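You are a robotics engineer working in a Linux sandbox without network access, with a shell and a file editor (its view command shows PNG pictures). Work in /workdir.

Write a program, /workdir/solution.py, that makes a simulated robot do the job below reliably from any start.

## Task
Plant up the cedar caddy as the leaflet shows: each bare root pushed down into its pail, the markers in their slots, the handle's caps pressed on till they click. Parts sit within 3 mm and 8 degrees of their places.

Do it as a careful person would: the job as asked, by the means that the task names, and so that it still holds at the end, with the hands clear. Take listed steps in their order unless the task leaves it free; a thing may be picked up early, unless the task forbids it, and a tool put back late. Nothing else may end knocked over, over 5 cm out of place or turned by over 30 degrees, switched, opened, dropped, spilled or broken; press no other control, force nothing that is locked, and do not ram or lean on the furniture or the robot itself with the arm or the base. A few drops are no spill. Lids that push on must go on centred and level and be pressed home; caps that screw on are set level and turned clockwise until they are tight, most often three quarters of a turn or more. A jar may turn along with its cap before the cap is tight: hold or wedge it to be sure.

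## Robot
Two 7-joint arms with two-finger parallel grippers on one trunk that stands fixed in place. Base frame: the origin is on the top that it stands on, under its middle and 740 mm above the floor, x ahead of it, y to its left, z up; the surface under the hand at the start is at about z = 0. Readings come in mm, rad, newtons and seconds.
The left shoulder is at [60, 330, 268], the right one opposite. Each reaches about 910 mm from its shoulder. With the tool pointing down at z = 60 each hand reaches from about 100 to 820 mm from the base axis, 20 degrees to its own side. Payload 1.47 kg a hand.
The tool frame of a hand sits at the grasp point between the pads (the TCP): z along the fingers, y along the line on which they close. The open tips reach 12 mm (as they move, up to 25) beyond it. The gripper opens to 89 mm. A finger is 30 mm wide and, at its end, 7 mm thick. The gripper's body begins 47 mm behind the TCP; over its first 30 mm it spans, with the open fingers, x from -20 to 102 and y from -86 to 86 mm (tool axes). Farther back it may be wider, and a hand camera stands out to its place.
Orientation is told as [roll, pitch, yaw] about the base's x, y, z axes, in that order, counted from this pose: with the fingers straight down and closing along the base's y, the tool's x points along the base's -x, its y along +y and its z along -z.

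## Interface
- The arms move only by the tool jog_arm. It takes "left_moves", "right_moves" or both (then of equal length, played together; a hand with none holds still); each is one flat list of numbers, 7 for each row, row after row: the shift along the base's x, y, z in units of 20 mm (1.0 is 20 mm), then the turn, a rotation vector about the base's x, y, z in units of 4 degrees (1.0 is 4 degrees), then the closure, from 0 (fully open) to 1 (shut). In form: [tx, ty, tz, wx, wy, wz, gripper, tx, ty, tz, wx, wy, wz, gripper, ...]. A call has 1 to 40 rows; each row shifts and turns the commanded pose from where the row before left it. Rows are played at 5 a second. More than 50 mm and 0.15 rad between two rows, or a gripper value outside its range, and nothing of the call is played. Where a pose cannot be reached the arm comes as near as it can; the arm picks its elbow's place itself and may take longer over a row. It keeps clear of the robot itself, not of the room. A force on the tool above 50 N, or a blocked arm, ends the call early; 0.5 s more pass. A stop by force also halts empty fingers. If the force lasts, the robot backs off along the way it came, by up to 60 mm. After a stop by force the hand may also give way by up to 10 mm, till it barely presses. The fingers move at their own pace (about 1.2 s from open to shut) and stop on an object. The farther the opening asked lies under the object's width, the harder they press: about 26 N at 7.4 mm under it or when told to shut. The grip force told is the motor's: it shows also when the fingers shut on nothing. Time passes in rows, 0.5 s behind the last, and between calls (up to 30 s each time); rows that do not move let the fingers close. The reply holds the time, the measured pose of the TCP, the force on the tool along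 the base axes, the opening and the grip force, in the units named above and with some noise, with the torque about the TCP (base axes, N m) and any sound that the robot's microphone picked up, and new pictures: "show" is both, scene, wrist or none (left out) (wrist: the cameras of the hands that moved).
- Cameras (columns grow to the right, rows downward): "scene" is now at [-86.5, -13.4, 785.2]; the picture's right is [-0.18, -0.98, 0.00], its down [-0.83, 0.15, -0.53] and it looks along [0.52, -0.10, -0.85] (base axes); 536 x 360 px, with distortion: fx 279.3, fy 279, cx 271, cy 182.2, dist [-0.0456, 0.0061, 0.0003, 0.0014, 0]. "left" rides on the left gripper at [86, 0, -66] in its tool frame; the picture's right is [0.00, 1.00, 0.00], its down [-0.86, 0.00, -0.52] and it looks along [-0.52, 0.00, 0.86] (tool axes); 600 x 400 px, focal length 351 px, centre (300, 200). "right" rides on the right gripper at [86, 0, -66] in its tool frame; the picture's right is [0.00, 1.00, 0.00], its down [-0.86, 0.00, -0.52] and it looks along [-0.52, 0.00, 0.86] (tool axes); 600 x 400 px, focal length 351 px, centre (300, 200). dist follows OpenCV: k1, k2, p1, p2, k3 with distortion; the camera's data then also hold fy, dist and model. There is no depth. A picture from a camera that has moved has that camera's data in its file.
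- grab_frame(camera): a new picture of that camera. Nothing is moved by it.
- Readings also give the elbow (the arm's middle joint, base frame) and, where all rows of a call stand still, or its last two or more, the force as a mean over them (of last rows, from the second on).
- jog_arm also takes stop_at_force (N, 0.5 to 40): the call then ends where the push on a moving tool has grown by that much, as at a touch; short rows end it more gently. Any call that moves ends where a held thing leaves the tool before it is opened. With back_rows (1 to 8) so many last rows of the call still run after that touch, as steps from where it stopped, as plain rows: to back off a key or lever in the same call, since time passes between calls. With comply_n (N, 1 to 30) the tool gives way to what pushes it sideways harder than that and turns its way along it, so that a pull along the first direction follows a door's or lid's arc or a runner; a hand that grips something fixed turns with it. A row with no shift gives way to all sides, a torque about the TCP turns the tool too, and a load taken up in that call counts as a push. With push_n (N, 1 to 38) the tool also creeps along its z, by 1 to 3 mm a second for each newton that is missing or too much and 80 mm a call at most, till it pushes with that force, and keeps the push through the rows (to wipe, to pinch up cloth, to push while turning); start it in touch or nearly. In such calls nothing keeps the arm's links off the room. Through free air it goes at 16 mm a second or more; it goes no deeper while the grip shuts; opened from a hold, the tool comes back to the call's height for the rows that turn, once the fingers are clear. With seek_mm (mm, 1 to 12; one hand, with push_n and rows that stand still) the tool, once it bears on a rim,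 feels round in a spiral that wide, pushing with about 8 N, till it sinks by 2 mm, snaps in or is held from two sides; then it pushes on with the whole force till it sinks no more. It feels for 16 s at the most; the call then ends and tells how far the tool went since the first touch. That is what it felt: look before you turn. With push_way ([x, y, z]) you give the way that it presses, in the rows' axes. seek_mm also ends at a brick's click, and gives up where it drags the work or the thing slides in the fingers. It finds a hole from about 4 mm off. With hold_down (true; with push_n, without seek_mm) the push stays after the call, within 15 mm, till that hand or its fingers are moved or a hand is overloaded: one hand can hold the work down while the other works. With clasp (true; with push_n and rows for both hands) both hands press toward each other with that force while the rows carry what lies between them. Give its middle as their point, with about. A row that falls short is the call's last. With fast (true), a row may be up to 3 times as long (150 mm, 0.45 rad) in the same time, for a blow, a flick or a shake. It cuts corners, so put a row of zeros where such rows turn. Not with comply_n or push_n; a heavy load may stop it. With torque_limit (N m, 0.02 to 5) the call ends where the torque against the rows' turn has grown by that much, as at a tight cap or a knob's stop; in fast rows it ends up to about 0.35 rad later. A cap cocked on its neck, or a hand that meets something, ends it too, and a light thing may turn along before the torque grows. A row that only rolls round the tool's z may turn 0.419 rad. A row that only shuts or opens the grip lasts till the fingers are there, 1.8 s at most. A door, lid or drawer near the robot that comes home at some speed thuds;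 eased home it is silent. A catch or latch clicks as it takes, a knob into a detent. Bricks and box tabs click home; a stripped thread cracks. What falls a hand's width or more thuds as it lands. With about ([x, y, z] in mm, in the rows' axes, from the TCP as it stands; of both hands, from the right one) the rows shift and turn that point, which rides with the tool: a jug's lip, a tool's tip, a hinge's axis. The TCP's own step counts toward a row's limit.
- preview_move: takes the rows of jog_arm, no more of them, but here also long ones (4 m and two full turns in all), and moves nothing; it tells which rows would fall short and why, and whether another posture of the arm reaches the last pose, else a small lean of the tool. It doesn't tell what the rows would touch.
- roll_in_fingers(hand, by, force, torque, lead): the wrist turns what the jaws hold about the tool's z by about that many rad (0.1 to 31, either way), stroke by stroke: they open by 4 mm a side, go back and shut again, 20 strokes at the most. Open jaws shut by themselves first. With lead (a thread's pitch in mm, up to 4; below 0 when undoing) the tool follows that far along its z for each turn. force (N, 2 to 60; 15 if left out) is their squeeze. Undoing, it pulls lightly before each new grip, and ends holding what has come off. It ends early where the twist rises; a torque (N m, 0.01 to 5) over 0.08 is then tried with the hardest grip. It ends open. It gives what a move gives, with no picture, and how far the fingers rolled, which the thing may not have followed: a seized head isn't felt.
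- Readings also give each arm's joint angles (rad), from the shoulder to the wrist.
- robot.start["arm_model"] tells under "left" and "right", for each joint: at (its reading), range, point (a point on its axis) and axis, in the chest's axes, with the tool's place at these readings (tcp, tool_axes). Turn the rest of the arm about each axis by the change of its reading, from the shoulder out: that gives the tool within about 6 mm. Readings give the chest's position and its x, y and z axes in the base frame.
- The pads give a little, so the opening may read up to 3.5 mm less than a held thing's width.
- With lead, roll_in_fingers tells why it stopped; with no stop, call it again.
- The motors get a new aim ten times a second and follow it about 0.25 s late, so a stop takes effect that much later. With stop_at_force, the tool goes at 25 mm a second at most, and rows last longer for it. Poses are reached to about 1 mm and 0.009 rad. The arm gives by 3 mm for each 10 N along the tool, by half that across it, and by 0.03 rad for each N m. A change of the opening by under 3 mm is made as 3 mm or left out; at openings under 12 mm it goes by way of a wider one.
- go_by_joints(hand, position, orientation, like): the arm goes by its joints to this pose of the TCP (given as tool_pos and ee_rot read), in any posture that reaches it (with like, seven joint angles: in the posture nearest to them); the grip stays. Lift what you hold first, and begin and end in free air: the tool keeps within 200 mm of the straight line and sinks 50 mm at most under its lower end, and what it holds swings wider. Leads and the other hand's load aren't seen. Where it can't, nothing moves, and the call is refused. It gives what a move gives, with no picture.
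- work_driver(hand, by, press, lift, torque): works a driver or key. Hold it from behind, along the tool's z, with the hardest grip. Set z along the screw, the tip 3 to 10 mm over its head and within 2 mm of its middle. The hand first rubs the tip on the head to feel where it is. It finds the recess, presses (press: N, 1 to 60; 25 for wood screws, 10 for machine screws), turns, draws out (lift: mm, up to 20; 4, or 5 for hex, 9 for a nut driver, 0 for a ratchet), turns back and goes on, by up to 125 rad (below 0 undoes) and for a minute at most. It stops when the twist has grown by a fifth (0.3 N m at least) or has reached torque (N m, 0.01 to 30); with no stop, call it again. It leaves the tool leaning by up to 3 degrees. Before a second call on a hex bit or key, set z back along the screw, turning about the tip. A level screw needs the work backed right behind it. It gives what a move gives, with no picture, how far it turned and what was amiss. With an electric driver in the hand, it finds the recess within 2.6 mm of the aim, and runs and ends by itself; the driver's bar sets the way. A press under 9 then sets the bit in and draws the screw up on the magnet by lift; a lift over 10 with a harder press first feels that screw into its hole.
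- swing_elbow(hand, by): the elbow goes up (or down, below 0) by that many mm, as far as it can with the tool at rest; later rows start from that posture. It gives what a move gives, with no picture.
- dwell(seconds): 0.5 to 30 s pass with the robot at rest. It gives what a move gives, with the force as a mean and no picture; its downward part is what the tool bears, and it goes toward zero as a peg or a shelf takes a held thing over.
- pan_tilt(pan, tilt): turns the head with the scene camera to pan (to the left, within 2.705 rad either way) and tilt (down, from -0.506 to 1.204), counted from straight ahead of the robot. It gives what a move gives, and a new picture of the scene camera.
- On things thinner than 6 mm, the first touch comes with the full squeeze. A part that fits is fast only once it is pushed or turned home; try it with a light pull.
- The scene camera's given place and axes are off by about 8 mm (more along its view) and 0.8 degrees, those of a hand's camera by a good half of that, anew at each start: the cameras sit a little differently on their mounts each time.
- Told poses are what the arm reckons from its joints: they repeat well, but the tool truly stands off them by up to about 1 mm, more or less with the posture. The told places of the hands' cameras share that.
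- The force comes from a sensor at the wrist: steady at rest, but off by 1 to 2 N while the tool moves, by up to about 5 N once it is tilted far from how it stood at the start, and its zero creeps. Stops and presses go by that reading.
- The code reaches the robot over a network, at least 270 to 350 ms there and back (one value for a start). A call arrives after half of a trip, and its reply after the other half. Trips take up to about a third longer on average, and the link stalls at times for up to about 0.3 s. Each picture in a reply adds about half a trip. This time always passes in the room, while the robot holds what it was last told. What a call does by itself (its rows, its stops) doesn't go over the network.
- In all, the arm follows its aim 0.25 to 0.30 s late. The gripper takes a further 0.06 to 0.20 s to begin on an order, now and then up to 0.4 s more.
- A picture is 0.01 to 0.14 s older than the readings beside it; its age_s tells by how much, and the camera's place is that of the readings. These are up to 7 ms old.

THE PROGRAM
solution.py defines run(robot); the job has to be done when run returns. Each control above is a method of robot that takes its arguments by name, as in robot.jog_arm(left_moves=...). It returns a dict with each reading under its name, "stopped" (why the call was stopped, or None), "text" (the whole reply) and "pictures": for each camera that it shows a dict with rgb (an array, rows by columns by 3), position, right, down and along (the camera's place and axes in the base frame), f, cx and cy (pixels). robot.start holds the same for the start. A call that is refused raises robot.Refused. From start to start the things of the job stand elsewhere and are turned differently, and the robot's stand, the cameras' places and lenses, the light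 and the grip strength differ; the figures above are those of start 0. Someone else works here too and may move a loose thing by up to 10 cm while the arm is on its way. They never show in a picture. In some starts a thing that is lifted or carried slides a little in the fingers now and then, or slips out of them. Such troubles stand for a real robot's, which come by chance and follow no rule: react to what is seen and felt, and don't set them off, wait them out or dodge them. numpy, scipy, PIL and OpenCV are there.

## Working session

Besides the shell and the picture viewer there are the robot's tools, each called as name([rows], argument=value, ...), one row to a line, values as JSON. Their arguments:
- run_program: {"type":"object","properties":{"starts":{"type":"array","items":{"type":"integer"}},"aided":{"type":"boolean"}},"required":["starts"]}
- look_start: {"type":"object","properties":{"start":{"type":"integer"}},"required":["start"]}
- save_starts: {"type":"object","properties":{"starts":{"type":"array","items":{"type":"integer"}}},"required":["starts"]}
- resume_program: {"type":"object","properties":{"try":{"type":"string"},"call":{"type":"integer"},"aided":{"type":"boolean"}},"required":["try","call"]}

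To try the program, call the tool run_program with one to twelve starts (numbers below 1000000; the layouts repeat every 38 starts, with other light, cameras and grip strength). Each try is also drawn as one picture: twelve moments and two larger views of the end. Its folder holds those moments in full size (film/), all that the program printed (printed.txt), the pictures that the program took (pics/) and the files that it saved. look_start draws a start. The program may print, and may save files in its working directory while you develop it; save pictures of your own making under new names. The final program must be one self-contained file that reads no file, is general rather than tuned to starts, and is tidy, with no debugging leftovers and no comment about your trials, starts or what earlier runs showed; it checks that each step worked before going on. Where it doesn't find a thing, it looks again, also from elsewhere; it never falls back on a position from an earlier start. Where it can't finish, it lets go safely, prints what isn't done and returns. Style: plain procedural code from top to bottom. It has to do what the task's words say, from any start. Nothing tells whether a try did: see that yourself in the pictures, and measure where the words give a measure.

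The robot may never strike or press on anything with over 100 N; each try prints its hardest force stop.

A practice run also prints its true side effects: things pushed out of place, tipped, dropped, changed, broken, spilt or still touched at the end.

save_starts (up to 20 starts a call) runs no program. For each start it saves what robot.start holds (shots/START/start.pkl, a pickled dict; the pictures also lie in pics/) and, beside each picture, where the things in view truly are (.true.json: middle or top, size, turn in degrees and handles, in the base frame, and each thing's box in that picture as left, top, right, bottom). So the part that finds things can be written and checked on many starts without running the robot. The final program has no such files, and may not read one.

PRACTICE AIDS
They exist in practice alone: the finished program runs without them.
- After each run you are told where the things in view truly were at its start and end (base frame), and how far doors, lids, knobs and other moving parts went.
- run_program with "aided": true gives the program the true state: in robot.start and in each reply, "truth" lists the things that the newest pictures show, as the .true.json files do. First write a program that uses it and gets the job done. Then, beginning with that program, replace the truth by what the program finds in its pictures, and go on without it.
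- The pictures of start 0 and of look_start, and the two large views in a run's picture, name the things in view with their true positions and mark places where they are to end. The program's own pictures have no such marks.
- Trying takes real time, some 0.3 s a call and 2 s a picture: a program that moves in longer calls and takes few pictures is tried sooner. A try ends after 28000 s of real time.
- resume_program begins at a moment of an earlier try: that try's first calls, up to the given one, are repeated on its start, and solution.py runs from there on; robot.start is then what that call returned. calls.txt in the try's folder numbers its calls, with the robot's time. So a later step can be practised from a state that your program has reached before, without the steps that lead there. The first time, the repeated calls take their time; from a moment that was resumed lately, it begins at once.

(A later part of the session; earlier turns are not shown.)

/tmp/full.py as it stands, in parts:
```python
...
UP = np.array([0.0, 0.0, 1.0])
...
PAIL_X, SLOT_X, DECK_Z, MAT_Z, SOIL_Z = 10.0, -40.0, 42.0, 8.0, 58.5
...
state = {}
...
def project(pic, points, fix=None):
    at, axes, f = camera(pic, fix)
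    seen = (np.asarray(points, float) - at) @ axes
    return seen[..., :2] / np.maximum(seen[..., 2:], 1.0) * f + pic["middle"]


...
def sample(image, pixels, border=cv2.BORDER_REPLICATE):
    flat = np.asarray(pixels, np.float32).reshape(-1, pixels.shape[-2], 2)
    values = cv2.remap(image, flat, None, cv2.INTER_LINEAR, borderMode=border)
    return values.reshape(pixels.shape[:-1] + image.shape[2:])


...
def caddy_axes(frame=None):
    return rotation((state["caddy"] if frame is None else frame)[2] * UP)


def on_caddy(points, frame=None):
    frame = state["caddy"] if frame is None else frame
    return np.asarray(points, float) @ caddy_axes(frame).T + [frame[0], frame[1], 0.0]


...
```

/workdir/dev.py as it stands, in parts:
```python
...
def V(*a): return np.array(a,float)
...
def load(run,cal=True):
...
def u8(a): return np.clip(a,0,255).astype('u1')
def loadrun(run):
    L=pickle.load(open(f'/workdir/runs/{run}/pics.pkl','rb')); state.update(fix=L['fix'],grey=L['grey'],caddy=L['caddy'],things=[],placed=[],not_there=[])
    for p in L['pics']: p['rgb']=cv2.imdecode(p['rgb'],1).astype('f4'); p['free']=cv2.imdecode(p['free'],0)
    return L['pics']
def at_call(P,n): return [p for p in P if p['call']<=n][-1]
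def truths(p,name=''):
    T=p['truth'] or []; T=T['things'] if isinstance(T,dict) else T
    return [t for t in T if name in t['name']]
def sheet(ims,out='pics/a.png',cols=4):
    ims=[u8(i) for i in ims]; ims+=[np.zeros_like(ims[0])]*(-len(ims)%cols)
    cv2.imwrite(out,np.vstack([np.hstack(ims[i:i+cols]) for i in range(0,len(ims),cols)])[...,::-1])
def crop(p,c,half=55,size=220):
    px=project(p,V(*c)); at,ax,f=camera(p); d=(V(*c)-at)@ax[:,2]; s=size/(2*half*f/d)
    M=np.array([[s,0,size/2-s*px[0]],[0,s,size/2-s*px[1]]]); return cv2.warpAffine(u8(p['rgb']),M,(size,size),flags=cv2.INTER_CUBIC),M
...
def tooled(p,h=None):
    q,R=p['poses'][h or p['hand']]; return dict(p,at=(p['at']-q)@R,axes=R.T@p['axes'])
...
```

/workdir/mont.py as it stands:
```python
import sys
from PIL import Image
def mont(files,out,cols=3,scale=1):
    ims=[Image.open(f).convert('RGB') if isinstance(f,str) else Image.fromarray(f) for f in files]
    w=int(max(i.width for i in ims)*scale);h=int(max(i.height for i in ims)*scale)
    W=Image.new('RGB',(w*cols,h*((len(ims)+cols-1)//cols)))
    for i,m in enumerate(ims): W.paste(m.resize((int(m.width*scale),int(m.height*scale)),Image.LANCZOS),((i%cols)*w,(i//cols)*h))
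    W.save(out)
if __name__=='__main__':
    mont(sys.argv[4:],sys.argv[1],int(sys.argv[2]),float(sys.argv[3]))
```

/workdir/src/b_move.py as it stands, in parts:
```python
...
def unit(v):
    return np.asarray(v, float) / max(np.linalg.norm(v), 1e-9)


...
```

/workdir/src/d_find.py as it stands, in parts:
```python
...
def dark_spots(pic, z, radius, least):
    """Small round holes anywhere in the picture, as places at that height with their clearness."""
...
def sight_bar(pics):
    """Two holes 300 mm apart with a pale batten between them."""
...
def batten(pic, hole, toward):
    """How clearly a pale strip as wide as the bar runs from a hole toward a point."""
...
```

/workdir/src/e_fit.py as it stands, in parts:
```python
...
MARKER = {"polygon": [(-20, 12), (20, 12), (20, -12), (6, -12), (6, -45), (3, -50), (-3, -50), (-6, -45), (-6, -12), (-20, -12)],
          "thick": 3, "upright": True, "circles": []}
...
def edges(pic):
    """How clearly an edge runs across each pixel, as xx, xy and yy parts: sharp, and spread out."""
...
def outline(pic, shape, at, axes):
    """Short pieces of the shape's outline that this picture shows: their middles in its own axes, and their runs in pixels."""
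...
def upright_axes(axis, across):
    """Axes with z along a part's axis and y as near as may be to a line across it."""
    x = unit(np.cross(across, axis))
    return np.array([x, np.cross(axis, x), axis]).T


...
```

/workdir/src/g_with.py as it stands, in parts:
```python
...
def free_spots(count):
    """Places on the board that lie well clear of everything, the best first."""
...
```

View /workdir/runs/043_start35/film.png

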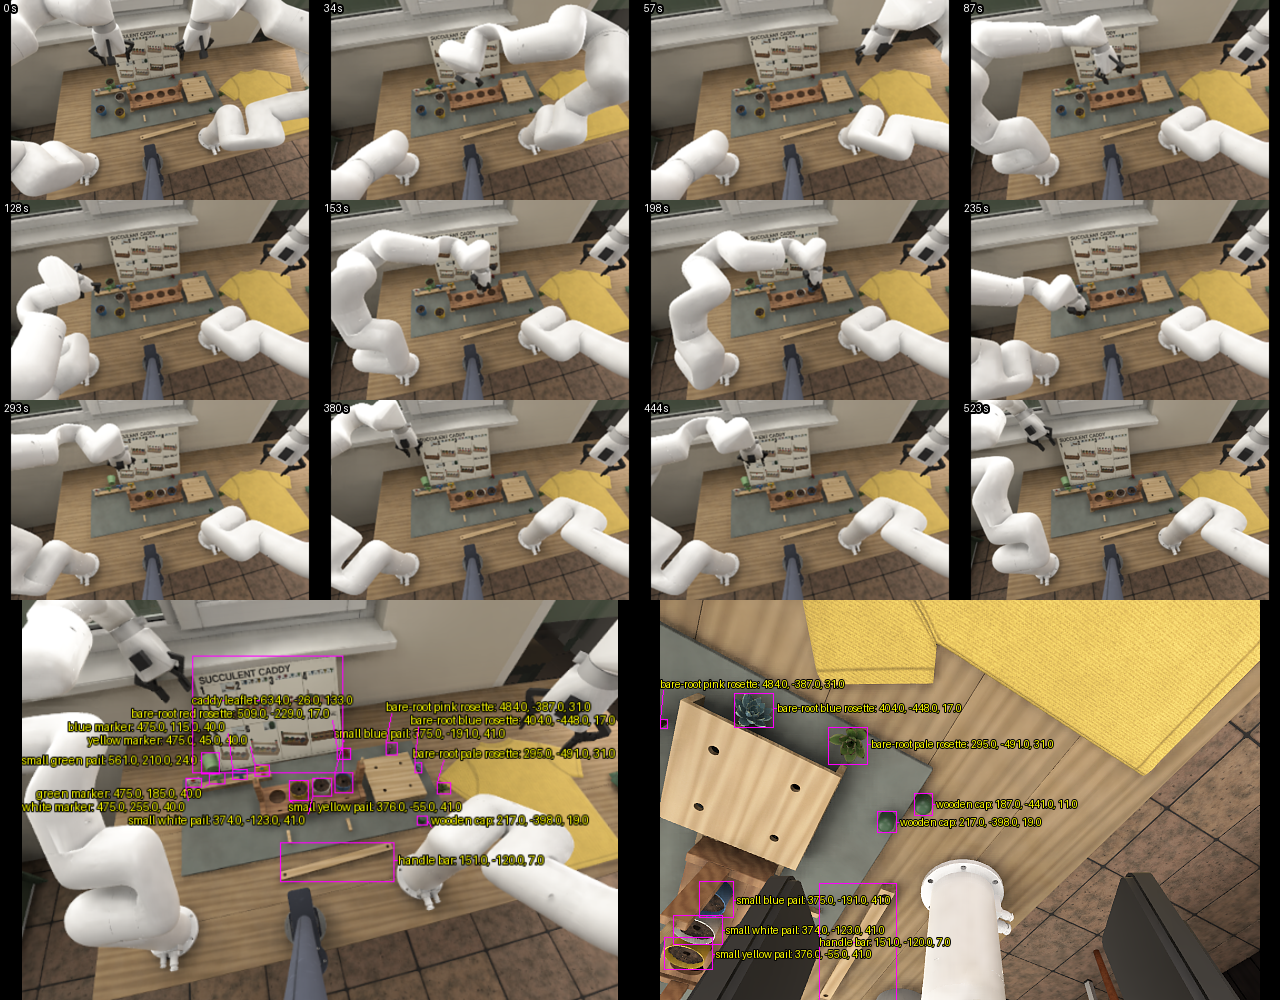

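```bash
cd /workdir; cat dev.py | head -60; sed -n '128,200p' runs/043_start35/calls.txt | cut -c1-150 | grep -v grab | tail -48
```

```text
import glob,pickle,time,os,sys
from mont import mont
SRC=''.join(open(f).read() for f in sorted(glob.glob('/workdir/src/[a-w]_*.py')))
exec(compile(SRC,'lib','exec'))
np.set_printoptions(precision=2,suppress=True,linewidth=170)
def V(*a): return np.array(a,float)
RUNS=sorted(os.path.basename(os.path.dirname(f)) for f in glob.glob('/workdir/runs/01[89]_*/log.pkl'))
def load(run,cal=True):
    L=pickle.load(open(f'/workdir/runs/{run}/log.pkl','rb')); P=[]
    for p in L['pics']:
        q=prepare(p['hand'],p,p['gap']); q['tag']=p['tag']; q['tool']=p['tool']; q['other']=V(230,600 if p['hand']=='right' else -600,390); P.append(q)
    state['fix']={h:np.zeros(7) for h in HANDS}; state['grey']={}; state['things']=[]
    if cal: state.update(pickle.load(open(f'/workdir/runs/{run}/cal.pkl','rb')))
    if cal:
        for h in HANDS: learn_grey(h,[p for p in P if p['hand']==h and p['tag']=='calib'])
    return P,L['things']
def u8(a): return np.clip(a,0,255).astype('u1')
def loadrun(run):
    L=pickle.load(open(f'/workdir/runs/{run}/pics.pkl','rb')); state.update(fix=L['fix'],grey=L['grey'],caddy=L['caddy'],things=[],placed=[],not_there=[])
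    for p in L['pics']: p['rgb']=cv2.imdecode(p['rgb'],1).astype('f4'); p['free']=cv2.imdecode(p['free'],0)
    return L['pics']
def at_call(P,n): return [p for p in P if p['call']<=n][-1]
def truths(p,name=''):
    T=p['truth'] or []; T=T['things'] if isinstance(T,dict) else T
    return [t for t in T if name in t['name']]
def sheet(ims,out='pics/a.png',cols=4):
    ims=[u8(i) for i in ims]; ims+=[np.zeros_like(ims[0])]*(-len(ims)%cols)
    cv2.imwrite(out,np.vstack([np.hstack(ims[i:i+cols]) for i in range(0,len(ims),cols)])[...,::-1])
def crop(p,c,half=55,size=220):
    px=project(p,V(*c)); at,ax,f=camera(p); d=(V(*c)-at)@ax[:,2]; s=size/(2*half*f/d)
    M=np.array([[s,0,size/2-s*px[0]],[0,s,size/2-s*px[1]]]); return cv2.warpAffine(u8(p['rgb']),M,(size,size),flags=cv2.INTER_CUBIC),M
def draw(p,shape,at,axis,half,size=200,c=None):
    im,M=crop(p,at if c is None else c,half,size); A=swing(UP,axis); pts,_=outline(p,shape,at,A); px=project(p,at+pts@A.T)@M[:,:2].T+M[:,2]
    for x,y in px: cv2.circle(im,(int(round(x)),int(round(y))),0,(255,0,255),-1)
    return im
def tooled(p,h=None):
    q,R=p['poses'][h or p['hand']]; return dict(p,at=(p['at']-q)@R,axes=R.T@p['axes'])
def DEBUG(*a): pass
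132 280.7 s jog_arm
133 281.7 s jog_arm
134 282.8 s jog_arm
135 283.8 s jog_arm
136 284.9 s jog_arm
137 287.3 s jog_arm
139 290.2 s jog_arm
141 293.2 s jog_arm
143 297.7 s jog_arm
145 300.6 s jog_arm
147 303.6 s jog_arm
149 310.7 s jog_arm
150 320.7 s jog_arm
152 322.5 s jog_arm
154 325.7 s jog_arm
156 333.7 s jog_arm
157 337.9 s jog_arm
159 340.8 s jog_arm
161 343.7 s jog_arm
163 350.8 s jog_arm
164 358.4 s jog_arm
166 360.1 s jog_arm
168 363.2 s jog_arm
170 365.2 s preview_move
171 365.5 s preview_move
172 365.8 s preview_move
173 366.1 s preview_move
174 366.4 s preview_move
175 366.7 s preview_move
176 372.9 s jog_arm
177 377.0 s jog_arm
179 379.9 s jog_arm
181 382.8 s jog_arm
183 384.8 s preview_move
184 385.1 s preview_move
185 385.4 s preview_move
186 385.7 s preview_move
187 386.0 s preview_move
188 388.7 s jog_arm
189 391.6 s jog_arm
191 394.5 s jog_arm
193 397.4 s jog_arm
195 399.3 s preview_move
196 399.6 s preview_move
197 399.9 s preview_move
198 400.2 s preview_move
199 400.5 s preview_move
200 403.3 s jog_arm
```

```bash
cd /workdir; ls shots | wc -l; python - <<'EOF'
import cv2,numpy as np
ims=[cv2.resize(cv2.imread(f'shots/{s}/pics/000_scene.png')[:250],(321,150),interpolation=cv2.INTER_AREA) for s in range(38)]
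ims+=[ims[0]*0]*2
cv2.imwrite('pics/a.png',np.vstack([np.hstack(ims[i:i+5]) for i in range(0,40,5)]))
EOF
```

```text
38
```

View /workdir/pics/a.png

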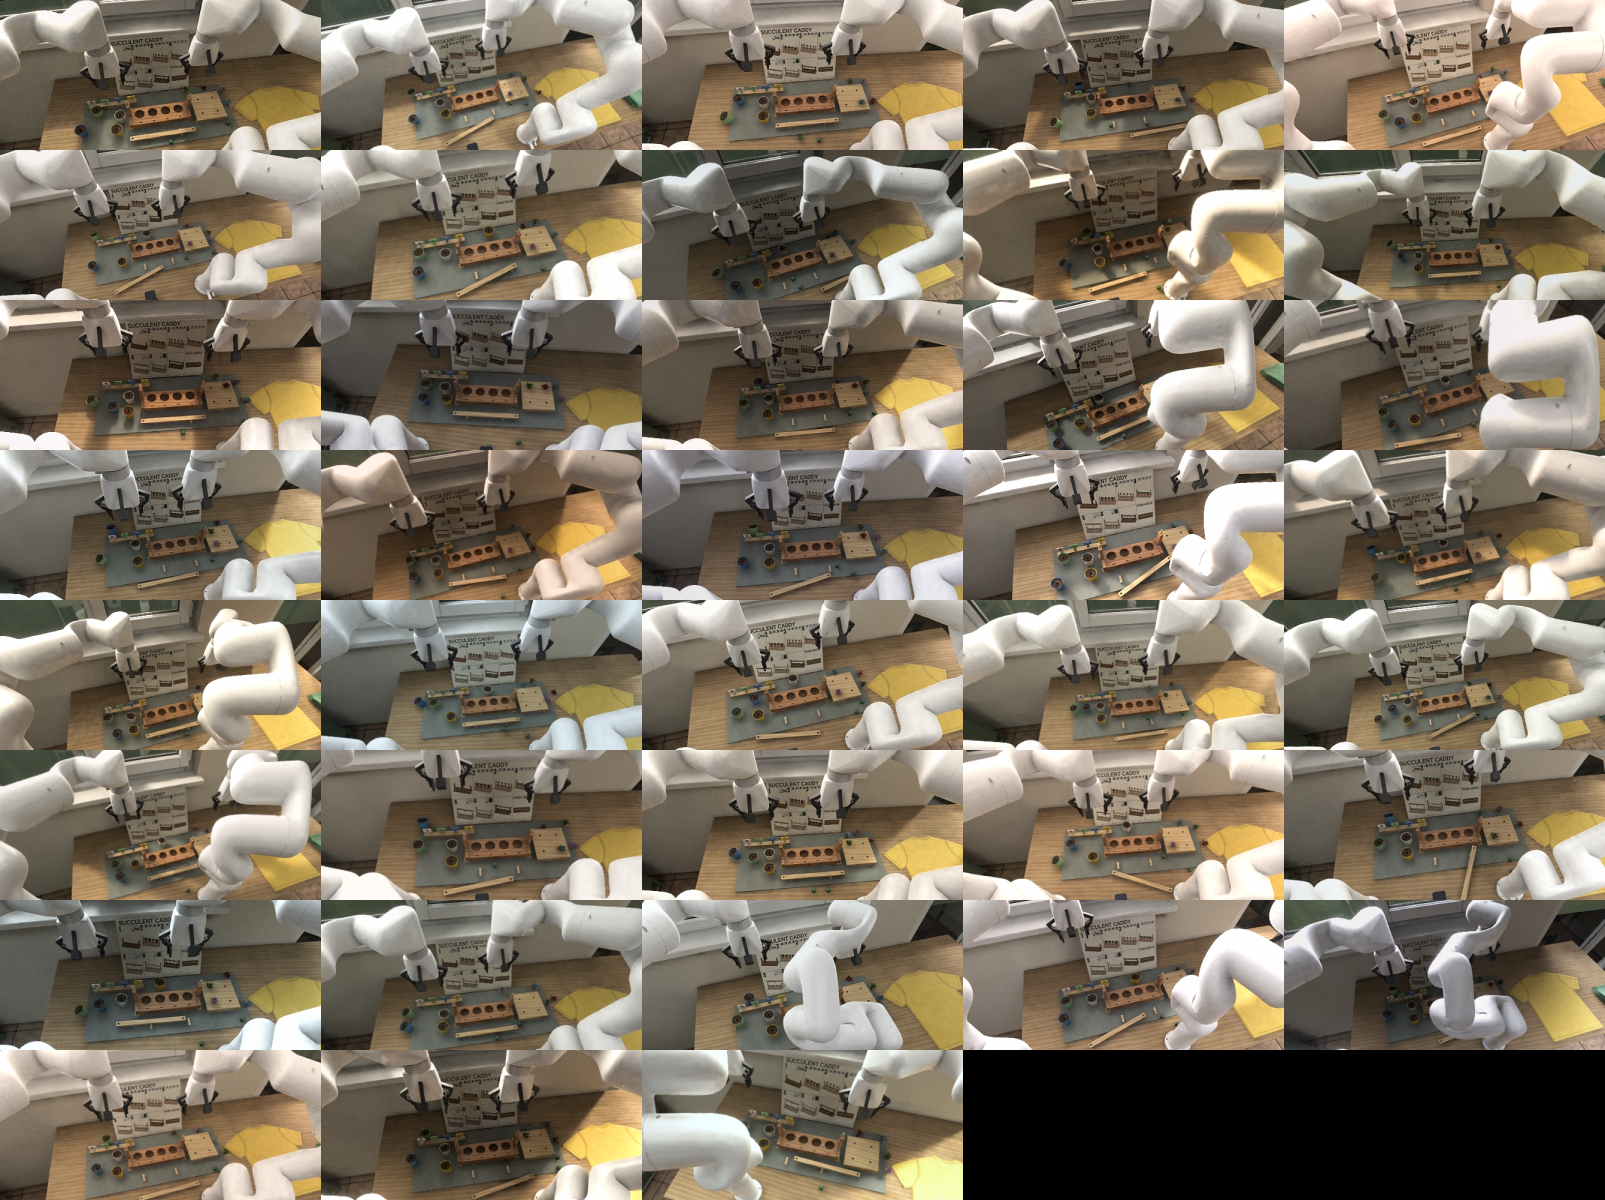

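```bash
cd /workdir; grep "squeeze" runs/043_start24/debug.txt | sed -n 1,32p | awk '{printf "%s:%s/%s ", $1,$5,$6}'; echo; cat > t_x.py <<'EOF'
from dev import *
P=loadrun('043_start24')
for p in P:
    t=truths(p,'white pail')
    if t and p['call']>60 and (not 'last' in dir() or (t[0]['centre'],t[0]['tilt'])!=last): last=(t[0]['centre'],t[0]['tilt']); print(p['call'],last,end='; ')
ims=[]
pl=on_caddy((SLOT_X,-102,DECK_Z))+25*UP
for c in (930,933):
    p=at_call(P,c); im,M=crop(p,pl,45,300); 
    for at,col in ((pl,(255,0,255)),(pl+V(2.3,4.9,-6.5),(0,255,255))):
        A=upright_axes(UP,caddy_axes()[:,0]); pts,_=outline(p,MARKER,at,A); px=project(p,at+pts@A.T)@M[:,:2].T+M[:,2]
        for x,y in px: cv2.circle(im,(int(round(x)),int(round(y))),1,col,-1)
    ims.append(im)
for c in (361,627):
    ims.append(cv2.resize(at_call(P,c)['rgb'][:,100:500],(300,300)))
for c in (618,623,625,627,629,631,780,789):
    p=at_call(P,c); im=u8(p['rgb']).copy(); x,y=project(p,on_caddy((10,-102,58.5))); cv2.circle(im,(int(x),int(y)),4,(255,0,255),1)
    print(c,p['call'],p['hand'],x,y); ims.append(cv2.resize(im[:,100:500],(300,300)))
sheet(ims)
EOF
python t_x.py
```

```text
#159:44.00/0.07 #164:42.40/0.17 #169:40.80/0.40 #174:39.20/1.27 #179:38.60/1.47 #264:36.53/0.63 #269:35.20/0.43 #274:33.61/1.20 #279:32.99/1.13 #284:32.28/1.90 #368:41.86/0.07 #373:40.26/0.07 #378:38.66/0.10 #383:37.06/0.10 #388:35.46/0.13 #393:33.86/0.10 #398:32.26/0.07 #403:30.66/0.07 #408:29.06/0.10 #413:27.46/0.07 #418:25.86/0.07 #423:24.26/0.07 #454:36.08/0.03 #459:34.48/1.23 #464:33.88/0.10 #469:32.28/0.03 #474:30.68/0.00 #479:29.08/0.37 #484:27.48/0.57 #489:26.06/1.03 #494:25.23/1.77 #523:37.15/0.47 
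69 ([374.0, -124.0, 41.0], 0); 931 ([374.0, -125.0, 41.0], 0); 993 ([376.0, -125.0, 45.0], 14); 995 ([374.0, -125.0, 43.0], 6); 1014 ([374.0, -125.0, 43.0], 5); 618 617 left 345.28037237454396 12.29594349652038
623 621 right 376.42232030728417 160.91355227443262
625 625 right 313.4693043249257 -8.075119924318528
627 627 right 239.34861062937657 -4.118961042717103
629 629 right 277.6568617968568 -5.893274036733118
631 631 right 281.6098726802774 -120.08073287219713
780 779 right 376.35321526320547 160.9032687234121
789 789 right 296.761223605158 5.722929337260041
```

View /workdir/pics/a.png

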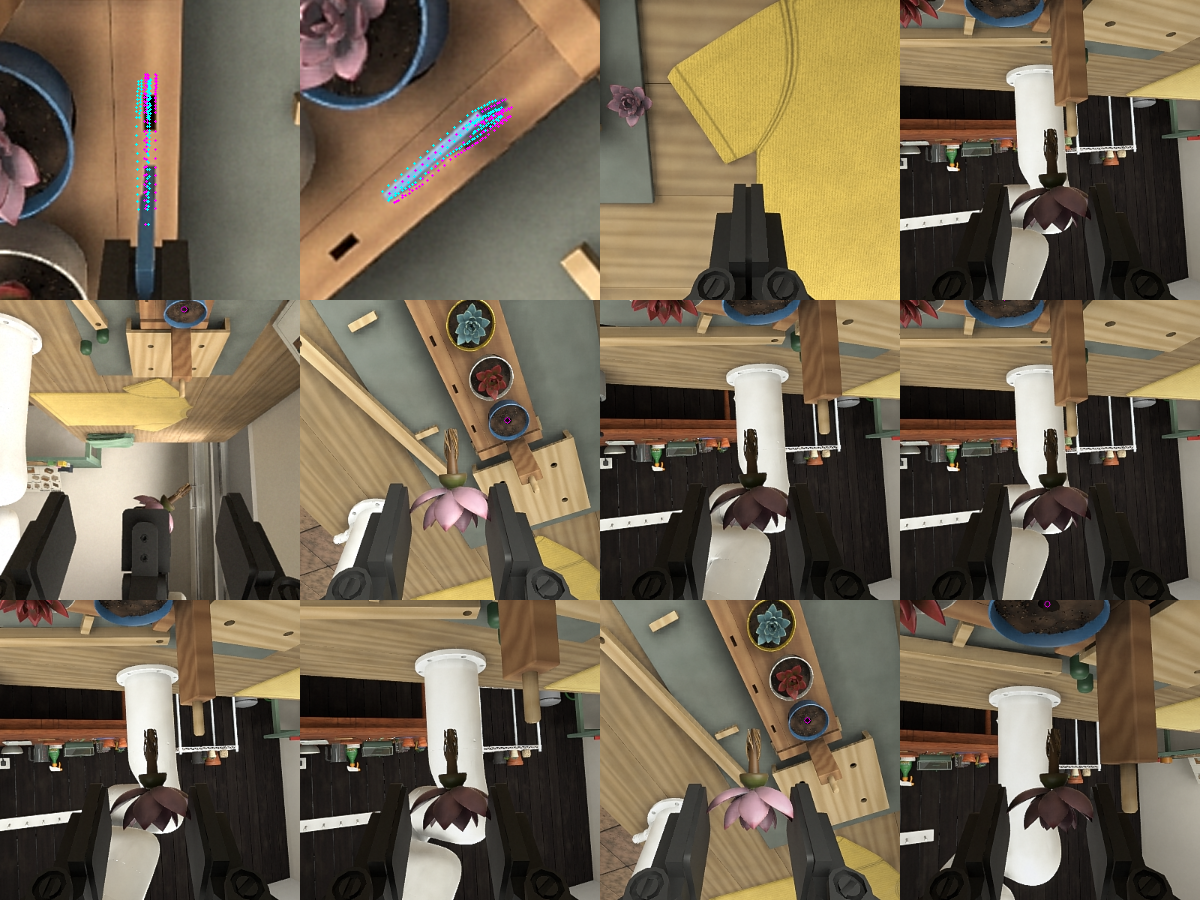

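```bash
cd /workdir; cat > t_x.py <<'EOF'
from dev import *
import re
def slid(before, now, middle):
    x, y = project(before, middle).astype(int)
    shown = [edges(pic)[0][max(y - 35 - more, 0):y + 35 + more, x - 45 - more:x + 45 + more] for pic, more in ((now, 25), (before, 0))]
    score = cv2.matchTemplate(*shown, cv2.TM_CCOEFF_NORMED)
    return np.subtract(np.unravel_index(score.argmax(), score.shape), 25), score.max(), score[23:28,23:28].max()
for run in ('043_start24','043_start8','043_start3'):
    P=loadrun(run); D=open(f'runs/{run}/debug.txt').read().split('\n'); held=None
    for l in D:
        if ' held ' in l and 'was' in l: held=l
        if ' hole ' in l:
            c0=int(held.split()[0][1:]); c1=int(l.split()[0][1:]); pt=V(*re.search(r'held \[(.*?)\]',held)[1].split())
            Q=[p for p in P if c0<p['call']<=c1]; a,b=tooled(Q[0]),tooled(Q[-1])
            r=slid(a,b,pt); 
            b2=dict(b,rgb=np.roll(b['rgb'],-10,0)); b2.pop('edges',0)
            print(run[-2:],c1,r[0],round(r[1],2),round(r[2],2),'shifted',slid(a,b2,pt)[:2],re.search(r'slid (\[.*?\])',l)[1],re.search(r'yaw (\[.*?\])',l)[1])
state.update(pickle.load(open('runs/043_start24/cp_seat_pails.pkl','rb')))
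print(free_spots(5),[(t['kind'],t['at'].round()) for t in state['things']])
EOF
python t_x.py
```

```text
24 204 [0 0] 0.89 0.89 shifted (array([-10,   0]), np.float32(0.8820182)) [-0.5 -1.5] [ -0.5  16.3 -130.1]
24 306 [0 0] 0.86 0.86 shifted (array([-10,   0]), np.float32(0.84852177)) [-0.89 -0.17] [ -0.1  1.6 -140.1]
24 550 [0 0] 0.78 0.78 shifted (array([-10,   0]), np.float32(0.7750424)) [1.3 0.7] [  1.9 -22. -150.6]
24 631 [0 0] 0.52 0.52 shifted (array([-10,   0]), np.float32(0.5146872)) [ 0.9 14.2] [  5.3 -55.4 -162.8]
24 652 [0 0] 0.71 0.71 shifted (array([-10,   0]), np.float32(0.70680934)) [-1.8 7.4] [  5.8 -53.7 -162.8]
24 673 [0 0] 0.7 0.7 shifted (array([-10,   0]), np.float32(0.69588566)) [-1.9 9.1] [  4.6 -53.7 -162.3]
24 768 [0 0] 0.66 0.66 shifted (array([-10,   0]), np.float32(0.65512043)) [-0.4 10.7] [ -0.6 -53.1 -159.7]
24 789 [0 0] 0.63 0.63 shifted (array([-10,   0]), np.float32(0.62550503)) [15.2 21.2] [  1.6 -53.1 -150.9]
24 810 [0 0] 0.63 0.63 shifted (array([-10,   0]), np.float32(0.6286185)) [-7.  5.2] [ -0.4 -52.7 -159.7]
t8 246 [0 0] 0.75 0.75 shifted (array([-10,   0]), np.float32(0.7414834)) [ 0.8 -5.7] [  1.5  -0.4 -110. ]
t8 351 [0 0] 0.65 0.65 shifted (array([-10,   0]), np.float32(0.64532685)) [0.04 0.41] [  0.3  -0.1 -150. ]
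t8 461 [0 0] 0.8 0.8 shifted (array([-10,   0]), np.float32(0.7824632)) [-0.24 0.05] [ -3.7  -1.4 -119.9]
t8 542 [0 0] 0.61 0.61 shifted (array([-10,   0]), np.float32(0.6046739)) [13.3 2.8] [ -3.1 -51.5 -158.3]
t8 563 [0 0] 0.6 0.6 shifted (array([-10,   0]), np.float32(0.5980897)) [14.  3.8] [ -1.9 -51.6 -158.9]
t8 593 [0 0] 0.62 0.62 shifted (array([-10,   0]), np.float32(0.6123555)) [14.9 4.3] [  4.7 -50.1 -162.3]
t8 701 [0 0] 0.62 0.62 shifted (array([-10,   0]), np.float32(0.61110634)) [ 1.7 -2.5] [  2.7 -24.5 -170.4]
t3 205 [0 0] 0.88 0.88 shifted (array([-10,   0]), np.float32(0.86790514)) [-0.7 -4.5] [  4.   0.9 -120.2]
t3 302 [0 0] 0.83 0.83 shifted (array([-10,   0]), np.float32(0.81605124)) [-1.  1.6] [  0.1  0. -139.9]
t3 411 [0 0] 0.84 0.84 shifted (array([-10,   0]), np.float32(0.8271281)) [-0.21 0.89] [ 0.5  0.3 -99.9]
t3 581 [0 0] 0.79 0.79 shifted (array([-10,   0]), np.float32(0.7875551)) [0.87 0.89] [  1.4 -19.1 -130. ]
[array([235.17, -80.28,   8.  ]), array([235.23, 109.72,   8.  ]), array([355.24, 149.68,   8.  ]), array([285.25, 159.71,   8.  ]), array([495.18, -60.36,   8.  ])] [('marker', array([475.,  45.,  60.])), ('marker', array([475., 115.,  60.])), ('marker', array([475., 185.,  60.])), ('marker', array([475., 255.,  60.])), ('rosette', array([ 479., -319.,   35.])), ('rosette', array([ 326., -403.,   35.])), ('rosette', array([ 452., -464.,   35.])), ('rosette', array([ 321., -491.,   35.])), ('cap', array([ 245., -310.,   15.])), ('cap', array([ 207., -348.,   15.]))]
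```

```bash
cd /workdir; for s in 8 3; do grep -v "offset\|side views\|there 0\|there 1\|pail down\|seated\|lying?\|touch\|marker fit" runs/043_start$s/debug.txt | sed -n '/checkpoint seat_pails/,/checkpoint plant_ros/p' | sed 's/| F.*gap/| g/; s/ t[0-9]* / /' | awk '/squeeze/{printf "%s/%s ",$4,$5; next} /STOP/{printf "! ";next} {print substr($0,1,135)}'; done
```

```text
#177 checkpoint seat_pails
#185 r rosette pale [ 421.7 -413.8  52.7] [0. 0. 1.] 1.00 (7.67 9.02 0 32.74 48.74) | g 88.9 0.0  
37.24/0.03 35.64/0.03 34.04/0.20 32.44/1.17 31.77/1.00 ! 30.90/0.63 ! 29.56/1.43 #235 r held [-0.2 2.1 15.2] [-0.01 0.02 -1. ] was [ 0.  0. 15.5] [ 0. 0. -1.] (0.72 0.72 0.72 0.47 0.67) 0.72 | g 30.1 1.3  
#246 r hole [ 0.67 -0.6  0.96] slid [ 0.8 -5.7] room 9.65 yaw [  1.5  -0.4 -110. ] | g 30.1 1.3  
#256 r  poke [0.27 0.17 0.24] [-0.  0.1 2.6] -0.30 | g 31.8 7.5  
#264 r  in 8 [ 0.3 0.3 -7.7] 0.00  | g 31.8 7.9  
#270 r in pail [ 0.3 -0.3 6.1] ((bare-root pale rosette (375.00 -91.00 63.00) 0)) | g 39.2 0.1  
#283 r pressed -1.31 0.10 14.34 snap | g 0.0 22.4 snap 
#291 r rosette blue [ 485.9 -457.8  44.9] [0. 0. 1.] 1.00 (8.81 11.07 0 37.50 53.50) | g 0.0 22.1  
42.00/0.00 40.40/0.33 38.80/1.07 ! 38.01/1.23 ! 37.41/1.07 ! ! 36.62/1.43 #340 r held [-1.7 0.9 13.3] [ 0.  0.01 -1. ] was [ 0.  0. 15.1] [ 0. 0. -1.] (0.71 0.71 0.71 0.45 0.70) 0.71 | g 37.1 1.6  
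#351 r hole [-0.4 -0.5 2.3] slid [0.04 0.41] room 8.61 yaw [  0.3  -0.1 -150. ] | g 37.1 1.3  
#364 r  poke [-0.06 0.11 -0.04] [-0.3 0.1 2.4] -0.20 | g 39.5 8.8  
#372 r  in 7 [-0.  0.4 -6.9] -0.10 snap | g 39.5 8.6  
#378 r in pail [-0.61 0.29 0.67] ((bare-root blue rosette (376.00 -156.00 63.00) 0)) | g 46.5 0.2  
#391 r pressed -1.01 -0.20 19.50 snapsnap | g 0.0 16.0 snap 
#399 r rosette pink [ 319.5 -580.6  44.6] [0. 0. 1.] 1.00 (11.80 7.38 0 37.58 53.58) | g 0.0 16.4  
42.08/0.03 40.48/0.10 38.88/0.07 37.28/0.03 ! 35.68/0.87 ! 34.64/0.93 33.68/2.17 #450 r held [ 0.8 -2.1 13.9] [-0.02 -0.06 -1. ] was [ 0.  0. 15.1] [ 0. 0. -1.] (0.73 0.73 0.73 0.62 0.64) 0.73 | g 33.6 1.4  
#461 r hole [-0.09 0.48 -0.89] slid [-0.24 0.05] room 7.37 yaw [ -3.7  -1.4 -119.9] | g 33.6 1.6  
#470 r  poke [0.28 0.09 0.36] [ 0.4 -0.  2.9] -0.20 | g 36.4 8.5  
#478 r  in 5 [-0.2 0.4 -5.9] -0.20 snapsnap | g 36.4 8.4  
#484 r in pail [0.62 0.24 0.3 ] ((bare-root pink rosette (376.00 -290.00 63.00) 0)) | g 42.3 0.1  
#498 r pressed -1.21 1.80 13.97 snapsnapsnap | g 0.0 22.2 snap 
#506 r rosette red [ 466.5 -568.9  22.8] [-0.3 -0.89 0.33] 1.52 (5.55 20.54 52 32.19 48.19) | g 0.0 22.3  
36.69/0.93 35.74/1.50 #531 r held [ 2.8 0.2 17.3] [-0.78 -0.03 -0.62] was [ 2.  0. 17.5] [-0.79 0.  -0.62] (0.55 0.54 0.54 0.34 0.41) 0.55 | g 36.4 1.4  
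#542 r hole [-0.26 0.29 -0.06] slid [13.3 2.8] room 4.21 yaw [ -3.1 -51.5 -158.3] | g 36.4 1.3  
#552 r held [ 2.5 0.8 17.2] [-0.79 -0.02 -0.62] was [ 2.8 0.2 17.3] [-0.78 -0.03 -0.62] (0.55 0.55 0.55 0.34 0.54) 0.55 | g 36.4 1.7  
#563 r hole [0.15 0.61 0.25] slid [14.  3.8] room 4.32 yaw [ -1.9 -51.6 -158.9] | g 36.4 0.9  
#582 r held [ 3.3 3. 16.8] [-0.77 0.05 -0.64] was [ 2.5 0.8 17.2] [-0.79 -0.02 -0.62] (0.54 0.54 0.54 0.34 0.44) 0.54 | g 36.4 1.2  
#593 r hole [0.02 0.5 0.35] slid [14.9 4.3] room 3.85 yaw [  4.7 -50.1 -162.3] | g 36.4 1.3  
#598 r put down [355.7 50.5  8. ] 7.38 6.40 | g 52.1 0.0  
#605 r rosette red [355.6 49.3 22.6] [-0.83 -0.48 0.29] 1.67 (4.66 24.44 52 32.29 41.29) | g 52.1 0.1  
36.79/0.03 ! 35.19/0.83 34.11/1.83 #635 r held [ 1.3 2.1 15.1] [-0.72 -0.29 -0.63] was [ 2.  0. 17.5] [-0.79 0.  -0.62] (0.53 0.53 0.55 0.34 0.29) 0.55 | g 33.9 1.6  
#646 r held [ 0.6 2.2 15.9] [-0.74 -0.28 -0.61] was [ 1.3 2.1 15.1] [-0.72 -0.29 -0.63] (0.55 0.55 0.55 0.55 0.47) 0.55 | g 33.9 1.9  
#657 r held [ 0.9 2.9 15.4] [-0.74 -0.26 -0.62] was [ 0.6 2.2 15.9] [-0.74 -0.28 -0.61] (0.56 0.56 0.56 0.46 0.53) 0.56 | g 33.9 1.9  
#663 r put down [355.7 50.5  8. ] 5.05 11.79 | g 49.7 0.1  
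#670 r rosette red [356.9 48.6 23.1] [-0.82 -0.48 0.31] 1.71 (4.13 23.98 26 31.83 47.83) | g 49.7 0.1  
36.33/2.37 #690 r held [-4.4 2.4 19.3] [-0.41 0.04 -0.91] was [-5.  0. 19.5] [-0.44 0.  -0.9 ] (0.66 0.65 0.66 0.60 0.60) 0.66 | g 36.4 2.1  
#701 r hole [0.09 0.87 0.01] slid [ 1.7 -2.5] room 5.97 yaw [  2.7 -24.5 -170.4] | g 36.4 1.8  
#713 r  poke [-0.03 0.12 -0.09] [0.2 0.3 2.7] 0.10 | g 39.5 10.4  
#720 r  in 4 [ 0.2 0.6 -4.2] -0.20 snapsnapsnap | g 39.5 10.1  
#726 r in pail [-0.  2.2 -1.2] ((bare-root red rosette (373.00 -223.00 63.00) 0)) | g 45.5 0.1  
#739 r pressed -0.81 1.20 19.50 snapsnapsnapsnap | g 0.0 22.4 snap 
#740 checkpoint plant_rosettes
#141 checkpoint seat_pails
#149 r rosette pale [ 497.7 -134.1  44.6] [0. 0. 1.] 1.00 (13.79 6.74 0 33.16 49.16) | g 88.9 0.1  
37.66/0.13 36.06/0.03 34.46/0.30 ! 32.86/0.43 31.27/1.30 30.67/1.37 #194 r held [ 0.1 1.5 14.2] [ 0.01 0.07 -1. ] was [ 0.  0. 15.4] [ 0. 0. -1.] (0.74 0.74 0.74 0.44 0.68) 0.74 | g 31.2 1.2  
#205 r hole [ 0.3 -0.7 2.6] slid [-0.7 -4.5] room 7.56 yaw [  4.   0.9 -120.2] | g 31.2 2.1  
#221 r  poke [ 0.57 -0.19 -0.41] [-0.4 -0.1 2.4] 0.10 | g 33.5 8.4  
#228 r  in 6 [-1.4 0.4 -6.9] -0.20  | g 33.5 8.3  
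#234 r in pail [-0.1 -0.1 8.5] ((bare-root pale rosette (373.00 10.00 63.00) 0)) | g 40.6 0.0  
#248 r pressed -1.01 -0.10 16.19 snap | g 0.0 19.3 snap 
#256 r rosette blue [ 328.4 -400.3  52.8] [0. 0. 1.] 1.00 (7.76 9.32 0 32.66 48.66) | g 0.0 19.4  
37.16/0.07 35.56/0.27 33.96/1.10 33.21/1.40 #291 r held [-0.6 0.6 15.3] [-0. 0. -1.] was [ 0.  0. 15.5] [ 0. 0. -1.] (0.74 0.77 0.74 0.45 0.72) 0.74 | g 33.5 2.0  
#302 r hole [-0.7 0.9 1.8] slid [-1.  1.6] room 10.46 yaw [  0.1  0. -139.9] | g 33.5 1.7  
#313 r  poke [-0.21 -0.16 0.11] [ 0.6 -0.6 3.3] -0.10 | g 36.7 9.4  
#322 r  in 8 [-0.2 -0.3 -8.9] -0.10 snap | g 36.7 9.4  
#328 r in pail [-0.8 0.3 1.7] ((bare-root blue rosette (372.00 -57.00 63.00) 0)) | g 42.9 0.0  
#342 r pressed -1.41 1.80 19.50 snapsnap | g 0.0 22.8 snap 
#350 r rosette red [ 422.1 -483.1  22.4] [-0.7 -0.66 0.29] 1.62 (8.19 19.05 52 35.30 51.30) | g 0.0 22.6  
#357 r rosette pink [ 321.5 -499.7  36.8] [0. 0. 1.] 1.00 (23.78 6.85 0 37.27 53.27) | g 0.0 22.1  
41.77/0.10 40.17/0.03 38.57/0.03 36.97/0.40 35.37/1.50 #400 r held [ 1.1 -2.9 15.2] [ 0.01 0.01 -1. ] was [ 0.  0. 15.1] [ 0. 0. -1.] (0.71 0.71 0.71 0.63 0.59) 0.71 | g 34.7 1.7  
#411 r hole [ 0.29 -0.49 0.82] slid [-0.21 0.89] room 10.22 yaw [ 0.5  0.3 -99.9] | g 34.7 1.4  
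#421 r  poke [ 0.18 0.1 -0.33] [0.1 0.1 2.7] 0.20 | g 37.4 7.5  
#429 r  in 8 [ 0.5 0.6 -7.9] -0.20 snapsnap | g 37.4 7.4  
#435 r in pail [ 0.7 -1.2 1. ] ((bare-root pink rosette (375.00 -192.00 63.00) 0)) | g 43.7 0.1  
#449 r pressed -1.81 1.50 16.61 snapsnapsnap | g 0.0 21.6 snap 
#457 r rosette red [ 422.3 -482.7  22.8] [-0.7 -0.66 0.28] 1.62 (8.22 19.05 52 34.80 50.80) | g 0.0 21.1  
39.30/0.30 37.70/0.60 36.32/0.97 35.41/0.90 34.41/1.73 #497 r held [ 1.4 3.1 17.5] [-0.75 0.12 -0.65] was [ 2.  0. 17.3] [-0.79 0.  -0.62] (0.56 0.55 0.56 0.36 0.45) 0.56 | g 33.9 1.2  
#508 r held [ 1.5 3.2 17.5] [-0.76 0.13 -0.64] was [ 1.4 3.1 17.5] [-0.75 0.12 -0.65] (0.57 0.57 0.57 0.46 0.55) 0.57 | g 33.9 1.5  
#519 r held [ 1.  2.6 17.1] [-0.75 0.1 -0.66] was [ 1.5 3.2 17.5] [-0.76 0.13 -0.64] (0.56 0.56 0.56 0.34 0.44) 0.56 | g 33.9 1.4  
#525 r put down [234. 109.1  8. ] 7.38 7.44 | g 49.9 0.1  
#532 r rosette red [234.8 106.9 21.8] [ 0.01 -0.97 0.24] 1.46 (6.19 19.95 26 35.97 51.97) | g 49.9 0.1  
40.47/0.07 38.87/0.07 37.27/0.50 35.77/1.37 #570 r held [-2.7 2. 20. ] [-0.33 0.02 -0.95] was [-5.  0. 19.2] [-0.44 0.  -0.9 ] (0.72 0.70 0.71 0.51 0.65) 0.72 | g 35.9 1.2  
#581 r hole [ 0.9 -0.6 1.4] slid [0.87 0.89] room 9.10 yaw [  1.4 -19.1 -130. ] | g 35.9 1.3  
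#590 r  poke [-0.16 -0.05 0.44] [0.3 0.1 3.3] 0.20 | g 38.6 7.0  
#598 r  in 7 [ 0.2 0.3 -7.4] 0.00 snapsnapsnap | g 38.6 7.3  
#604 r in pail [-0.62 -0.93 -0.67] ((bare-root red rosette (373.00 -126.00 63.00) 0)) | g 44.9 0.1  
#617 r pressed -0.81 0.30 19.50 snapsnapsnapsnap | g 0.0 22.8 snap 
#618 checkpoint plant_rosettes
```

```bash
cd /workdir; cat > t_x.py <<'EOF'
from dev import *
P=loadrun('043_start24'); Vw=[p for p in P if p['call']<=48]; 
Vw=[Vw[i] for i in (1,6,7,8,9,10,11,12,17,18,19,20,21,22)]
E=[V(203,-129,0)+s*150*V(np.cos(np.radians(105)),np.sin(np.radians(105)),0) for s in (1,-1)]; print(E)
ims=[]
for p in Vw:
    h=[(pt.round(),round(float(c),2)) for pt,c in dark_spots(p,22.0,4.5,0.5) if min(np.linalg.norm(pt[:2]-e[:2]) for e in E)<25]
    print(p['call'],h,[(round(batten(p,a,E[0]+E[1]-a+V(0,0,44)),2)) for a,_ in h])
    if h: ims.append(cv2.resize(p['rgb'],(360,240)))
sheet(ims)
EOF
python t_x.py
```

```text
[array([164.18,  15.89,   0.  ]), array([ 241.82, -273.89,    0.  ])]
5 [(array([ 236., -279.,   22.]), 0.84), (array([ 246., -296.,   22.]), 0.6), (array([ 253., -293.,   22.]), 0.55)] [np.float64(0.33), np.float64(0.57), np.float64(0.12)]
15 [] []
17 [(array([ 235., -277.,   22.]), 0.82)] [np.float64(0.29)]
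19 [] []
21 [(array([ 234., -274.,   22.]), 0.85)] [0.0]
23 [(array([ 235., -270.,   22.]), 0.91), (array([ 240., -286.,   22.]), 0.72), (array([ 248., -282.,   22.]), 0.53)] [np.float64(0.67), np.float64(0.53), np.float64(0.53)]
25 [(array([162.,  13.,  22.]), 0.9), (array([ 238., -279.,   22.]), 0.91), (array([ 245., -296.,   22.]), 0.62)] [np.float64(0.62), np.float64(0.6), np.float64(0.63)]
28 [(array([153.,   3.,  22.]), 0.51), (array([163.,  13.,  22.]), 0.89), (array([ 237., -278.,   22.]), 0.87)] [np.float64(-0.07), np.float64(0.48), np.float64(0.56)]
38 [] []
40 [(array([ 235., -277.,   22.]), 0.86)] [np.float64(0.35)]
42 [] []
44 [] []
46 [] []
48 [(array([151.,  10.,  22.]), 0.52), (array([162.,  15.,  22.]), 0.86), (array([168.,  32.,  22.]), 0.51)] [np.float64(-0.01), np.float64(0.42), np.float64(0.62)]
```

View /workdir/pics/a.png

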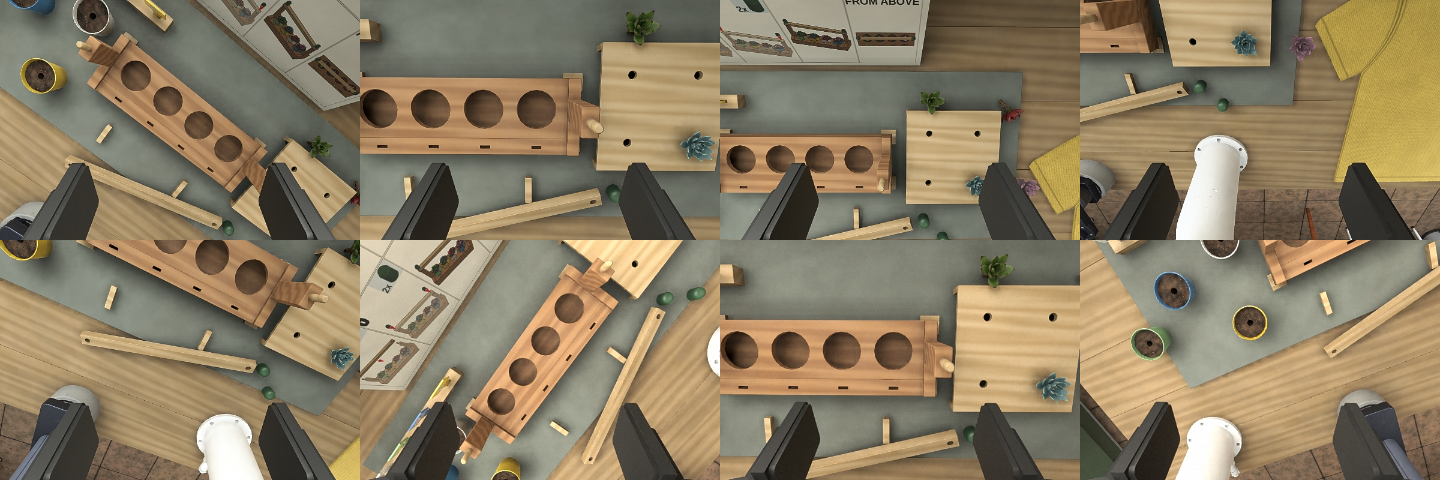

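```bash
cd /workdir; head -1 runs/043_start24/debug.txt; cat > t_x.py <<'EOF'
from dev import *
P=loadrun('043_start24'); Vw=[p for p in P if p['call']<=48]; 
Vw=[Vw[i] for i in (1,6,7,8,9,10,11,12,17,18,19,20,21,22)]
print(sight_bar(Vw))
for n in ('look_round','seat_pails','plant_rosettes'): print([(t['kind'],t['at'].round()) for t in pickle.load(open(f'runs/043_start24/cp_{n}.pkl','rb'))['things'] if t['kind']!='marker'])
EOF
python t_x.py; grep -c . runs/043_start24/debug.txt; sed -n 1,4p runs/043_start24/calls.txt
```

```text
#48 t120 l [365.2 -90.2  0. ] ((pai None [405. 118.] 7.18) (pai None [374. 218.] 4.06) (pai None [279. 131.] 3.13) (pai None [318. 303.] 2.55) (ros pale [ 479. -319.] 4.20) (ros blue [ 326. -403.] 3.46) (ros red [ 452. -464.] 1.45) (ros pink [ 321. -491.] 1.76) (cap cap [ 245. -310.] 4.10) (cap cap [ 207. -348.] 2.75)) | F [-0.3 0.2 0.1] gap 88.7 0.1  
None
[('pail', array([405., 118.,  48.])), ('pail', array([374., 218.,  48.])), ('pail', array([279., 131.,  48.])), ('pail', array([318., 303.,  48.])), ('rosette', array([ 479., -319.,   35.])), ('rosette', array([ 326., -403.,   35.])), ('rosette', array([ 452., -464.,   35.])), ('rosette', array([ 321., -491.,   35.])), ('cap', array([ 245., -310.,   15.])), ('cap', array([ 207., -348.,   15.]))]
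[('rosette', array([ 479., -319.,   35.])), ('rosette', array([ 326., -403.,   35.])), ('rosette', array([ 452., -464.,   35.])), ('rosette', array([ 321., -491.,   35.])), ('cap', array([ 245., -310.,   15.])), ('cap', array([ 207., -348.,   15.]))]
[('cap', array([ 245., -310.,   15.])), ('cap', array([ 207., -348.,   15.]))]
191
1 7.5 s jog_arm
2 13.4 s jog_arm
3 13.7 s grab_frame
4 17.6 s jog_arm
```

```bash
cd /workdir; cat > t_x.py <<'EOF'
from dev import *
P=loadrun('043_start24'); p=at_call(P,25)
H=dark_spots(p,22.0,4.5,0.75); print(H)
a,b=[h for h,_ in H if h[0]<240 and h[1]>-300 and h[1]<30][:2]
print(batten(p,a,b),batten(p,b,a))
way=unit(b-a); side=np.cross(UP,way)
points = a + np.arange(10, 130, 3.0)[:, None, None] * way + np.arange(-20, 20.1, 1.0)[:, None] * side
light = np.log(sample(p["rgb"], project(p,points)).mean(2) + 4); steps = np.tanh((light[:, 3:] - light[:, :-3]) / 0.15).mean(0); print(steps.round(1)); print(np.exp(light).mean(0).round())
EOF
python t_x.py
```

```text
[(array([  95.35, -277.12,   22.  ]), np.float32(0.829018)), (array([ 122.35, -323.12,   22.  ]), np.float32(0.7988465)), (array([162.35,  12.88,  22.  ]), np.float32(0.90162593)), (array([ 238.35, -279.12,   22.  ]), np.float32(0.90534556)), (array([ 331.35, -323.12,   22.  ]), np.float32(0.9345907)), (array([ 424.35, -323.12,   22.  ]), np.float32(0.93836766))]
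0.03879340821844354 -0.033371483282407466
[-0.  -0.  -0.   0.   0.   0.   0.1  0.1  0.1  0.1  0.1  0.   0.   0.   0.   0.   0.   0.   0.1  0.   0.   0.   0.   0.   0.   0.   0.   0.  -0.  -0.  -0.   0.  -0.
 -0.  -0.1 -0.1 -0.1 -0.1]
[140. 141. 141. 140. 140. 141. 142. 142. 143. 144. 144. 145. 146. 146. 147. 146. 148. 148. 148. 149. 149. 149. 149. 150. 150. 150. 150. 150. 150. 150. 151. 149. 150.
 151. 151. 150. 150. 150. 149. 148. 147.]
```

```bash
cd /workdir; sed -i 's/if h\[0\]<240 and/if 150<h[0]<240 and/' t_x.py; python t_x.py | tail -5;  python - <<'EOF'
from dev import *
P=loadrun('043_start24'); p=at_call(P,25)
sheet([crop(p,(200,-130,22),170,600)[0]],cols=1)
EOF
```

```text
0.43660177394281163 0.2190003748861855
[-0.4 -0.5 -0.5 -0.6 -0.5 -0.4 -0.4 -0.6  0.3  1.   1.   1.  -0.1 -0.3 -0.2 -0.1 -0.   0.   0.1  0.3  0.4  0.4  0.3 -0.1 -0.3  0.2 -0.1 -0.3 -0.6 -0.2  0.2  0.1  0.1
  0.2  0.2 -1.  -1.  -1. ]
[130. 128. 124. 121. 117. 113. 109. 107. 105. 102.  95. 114. 170. 174. 169. 167. 166. 164. 164. 165. 165. 167. 172. 177. 180. 180. 175. 172. 186. 171. 163. 165. 167.
 168. 168. 168. 174. 175. 110.  86.  96.]
```

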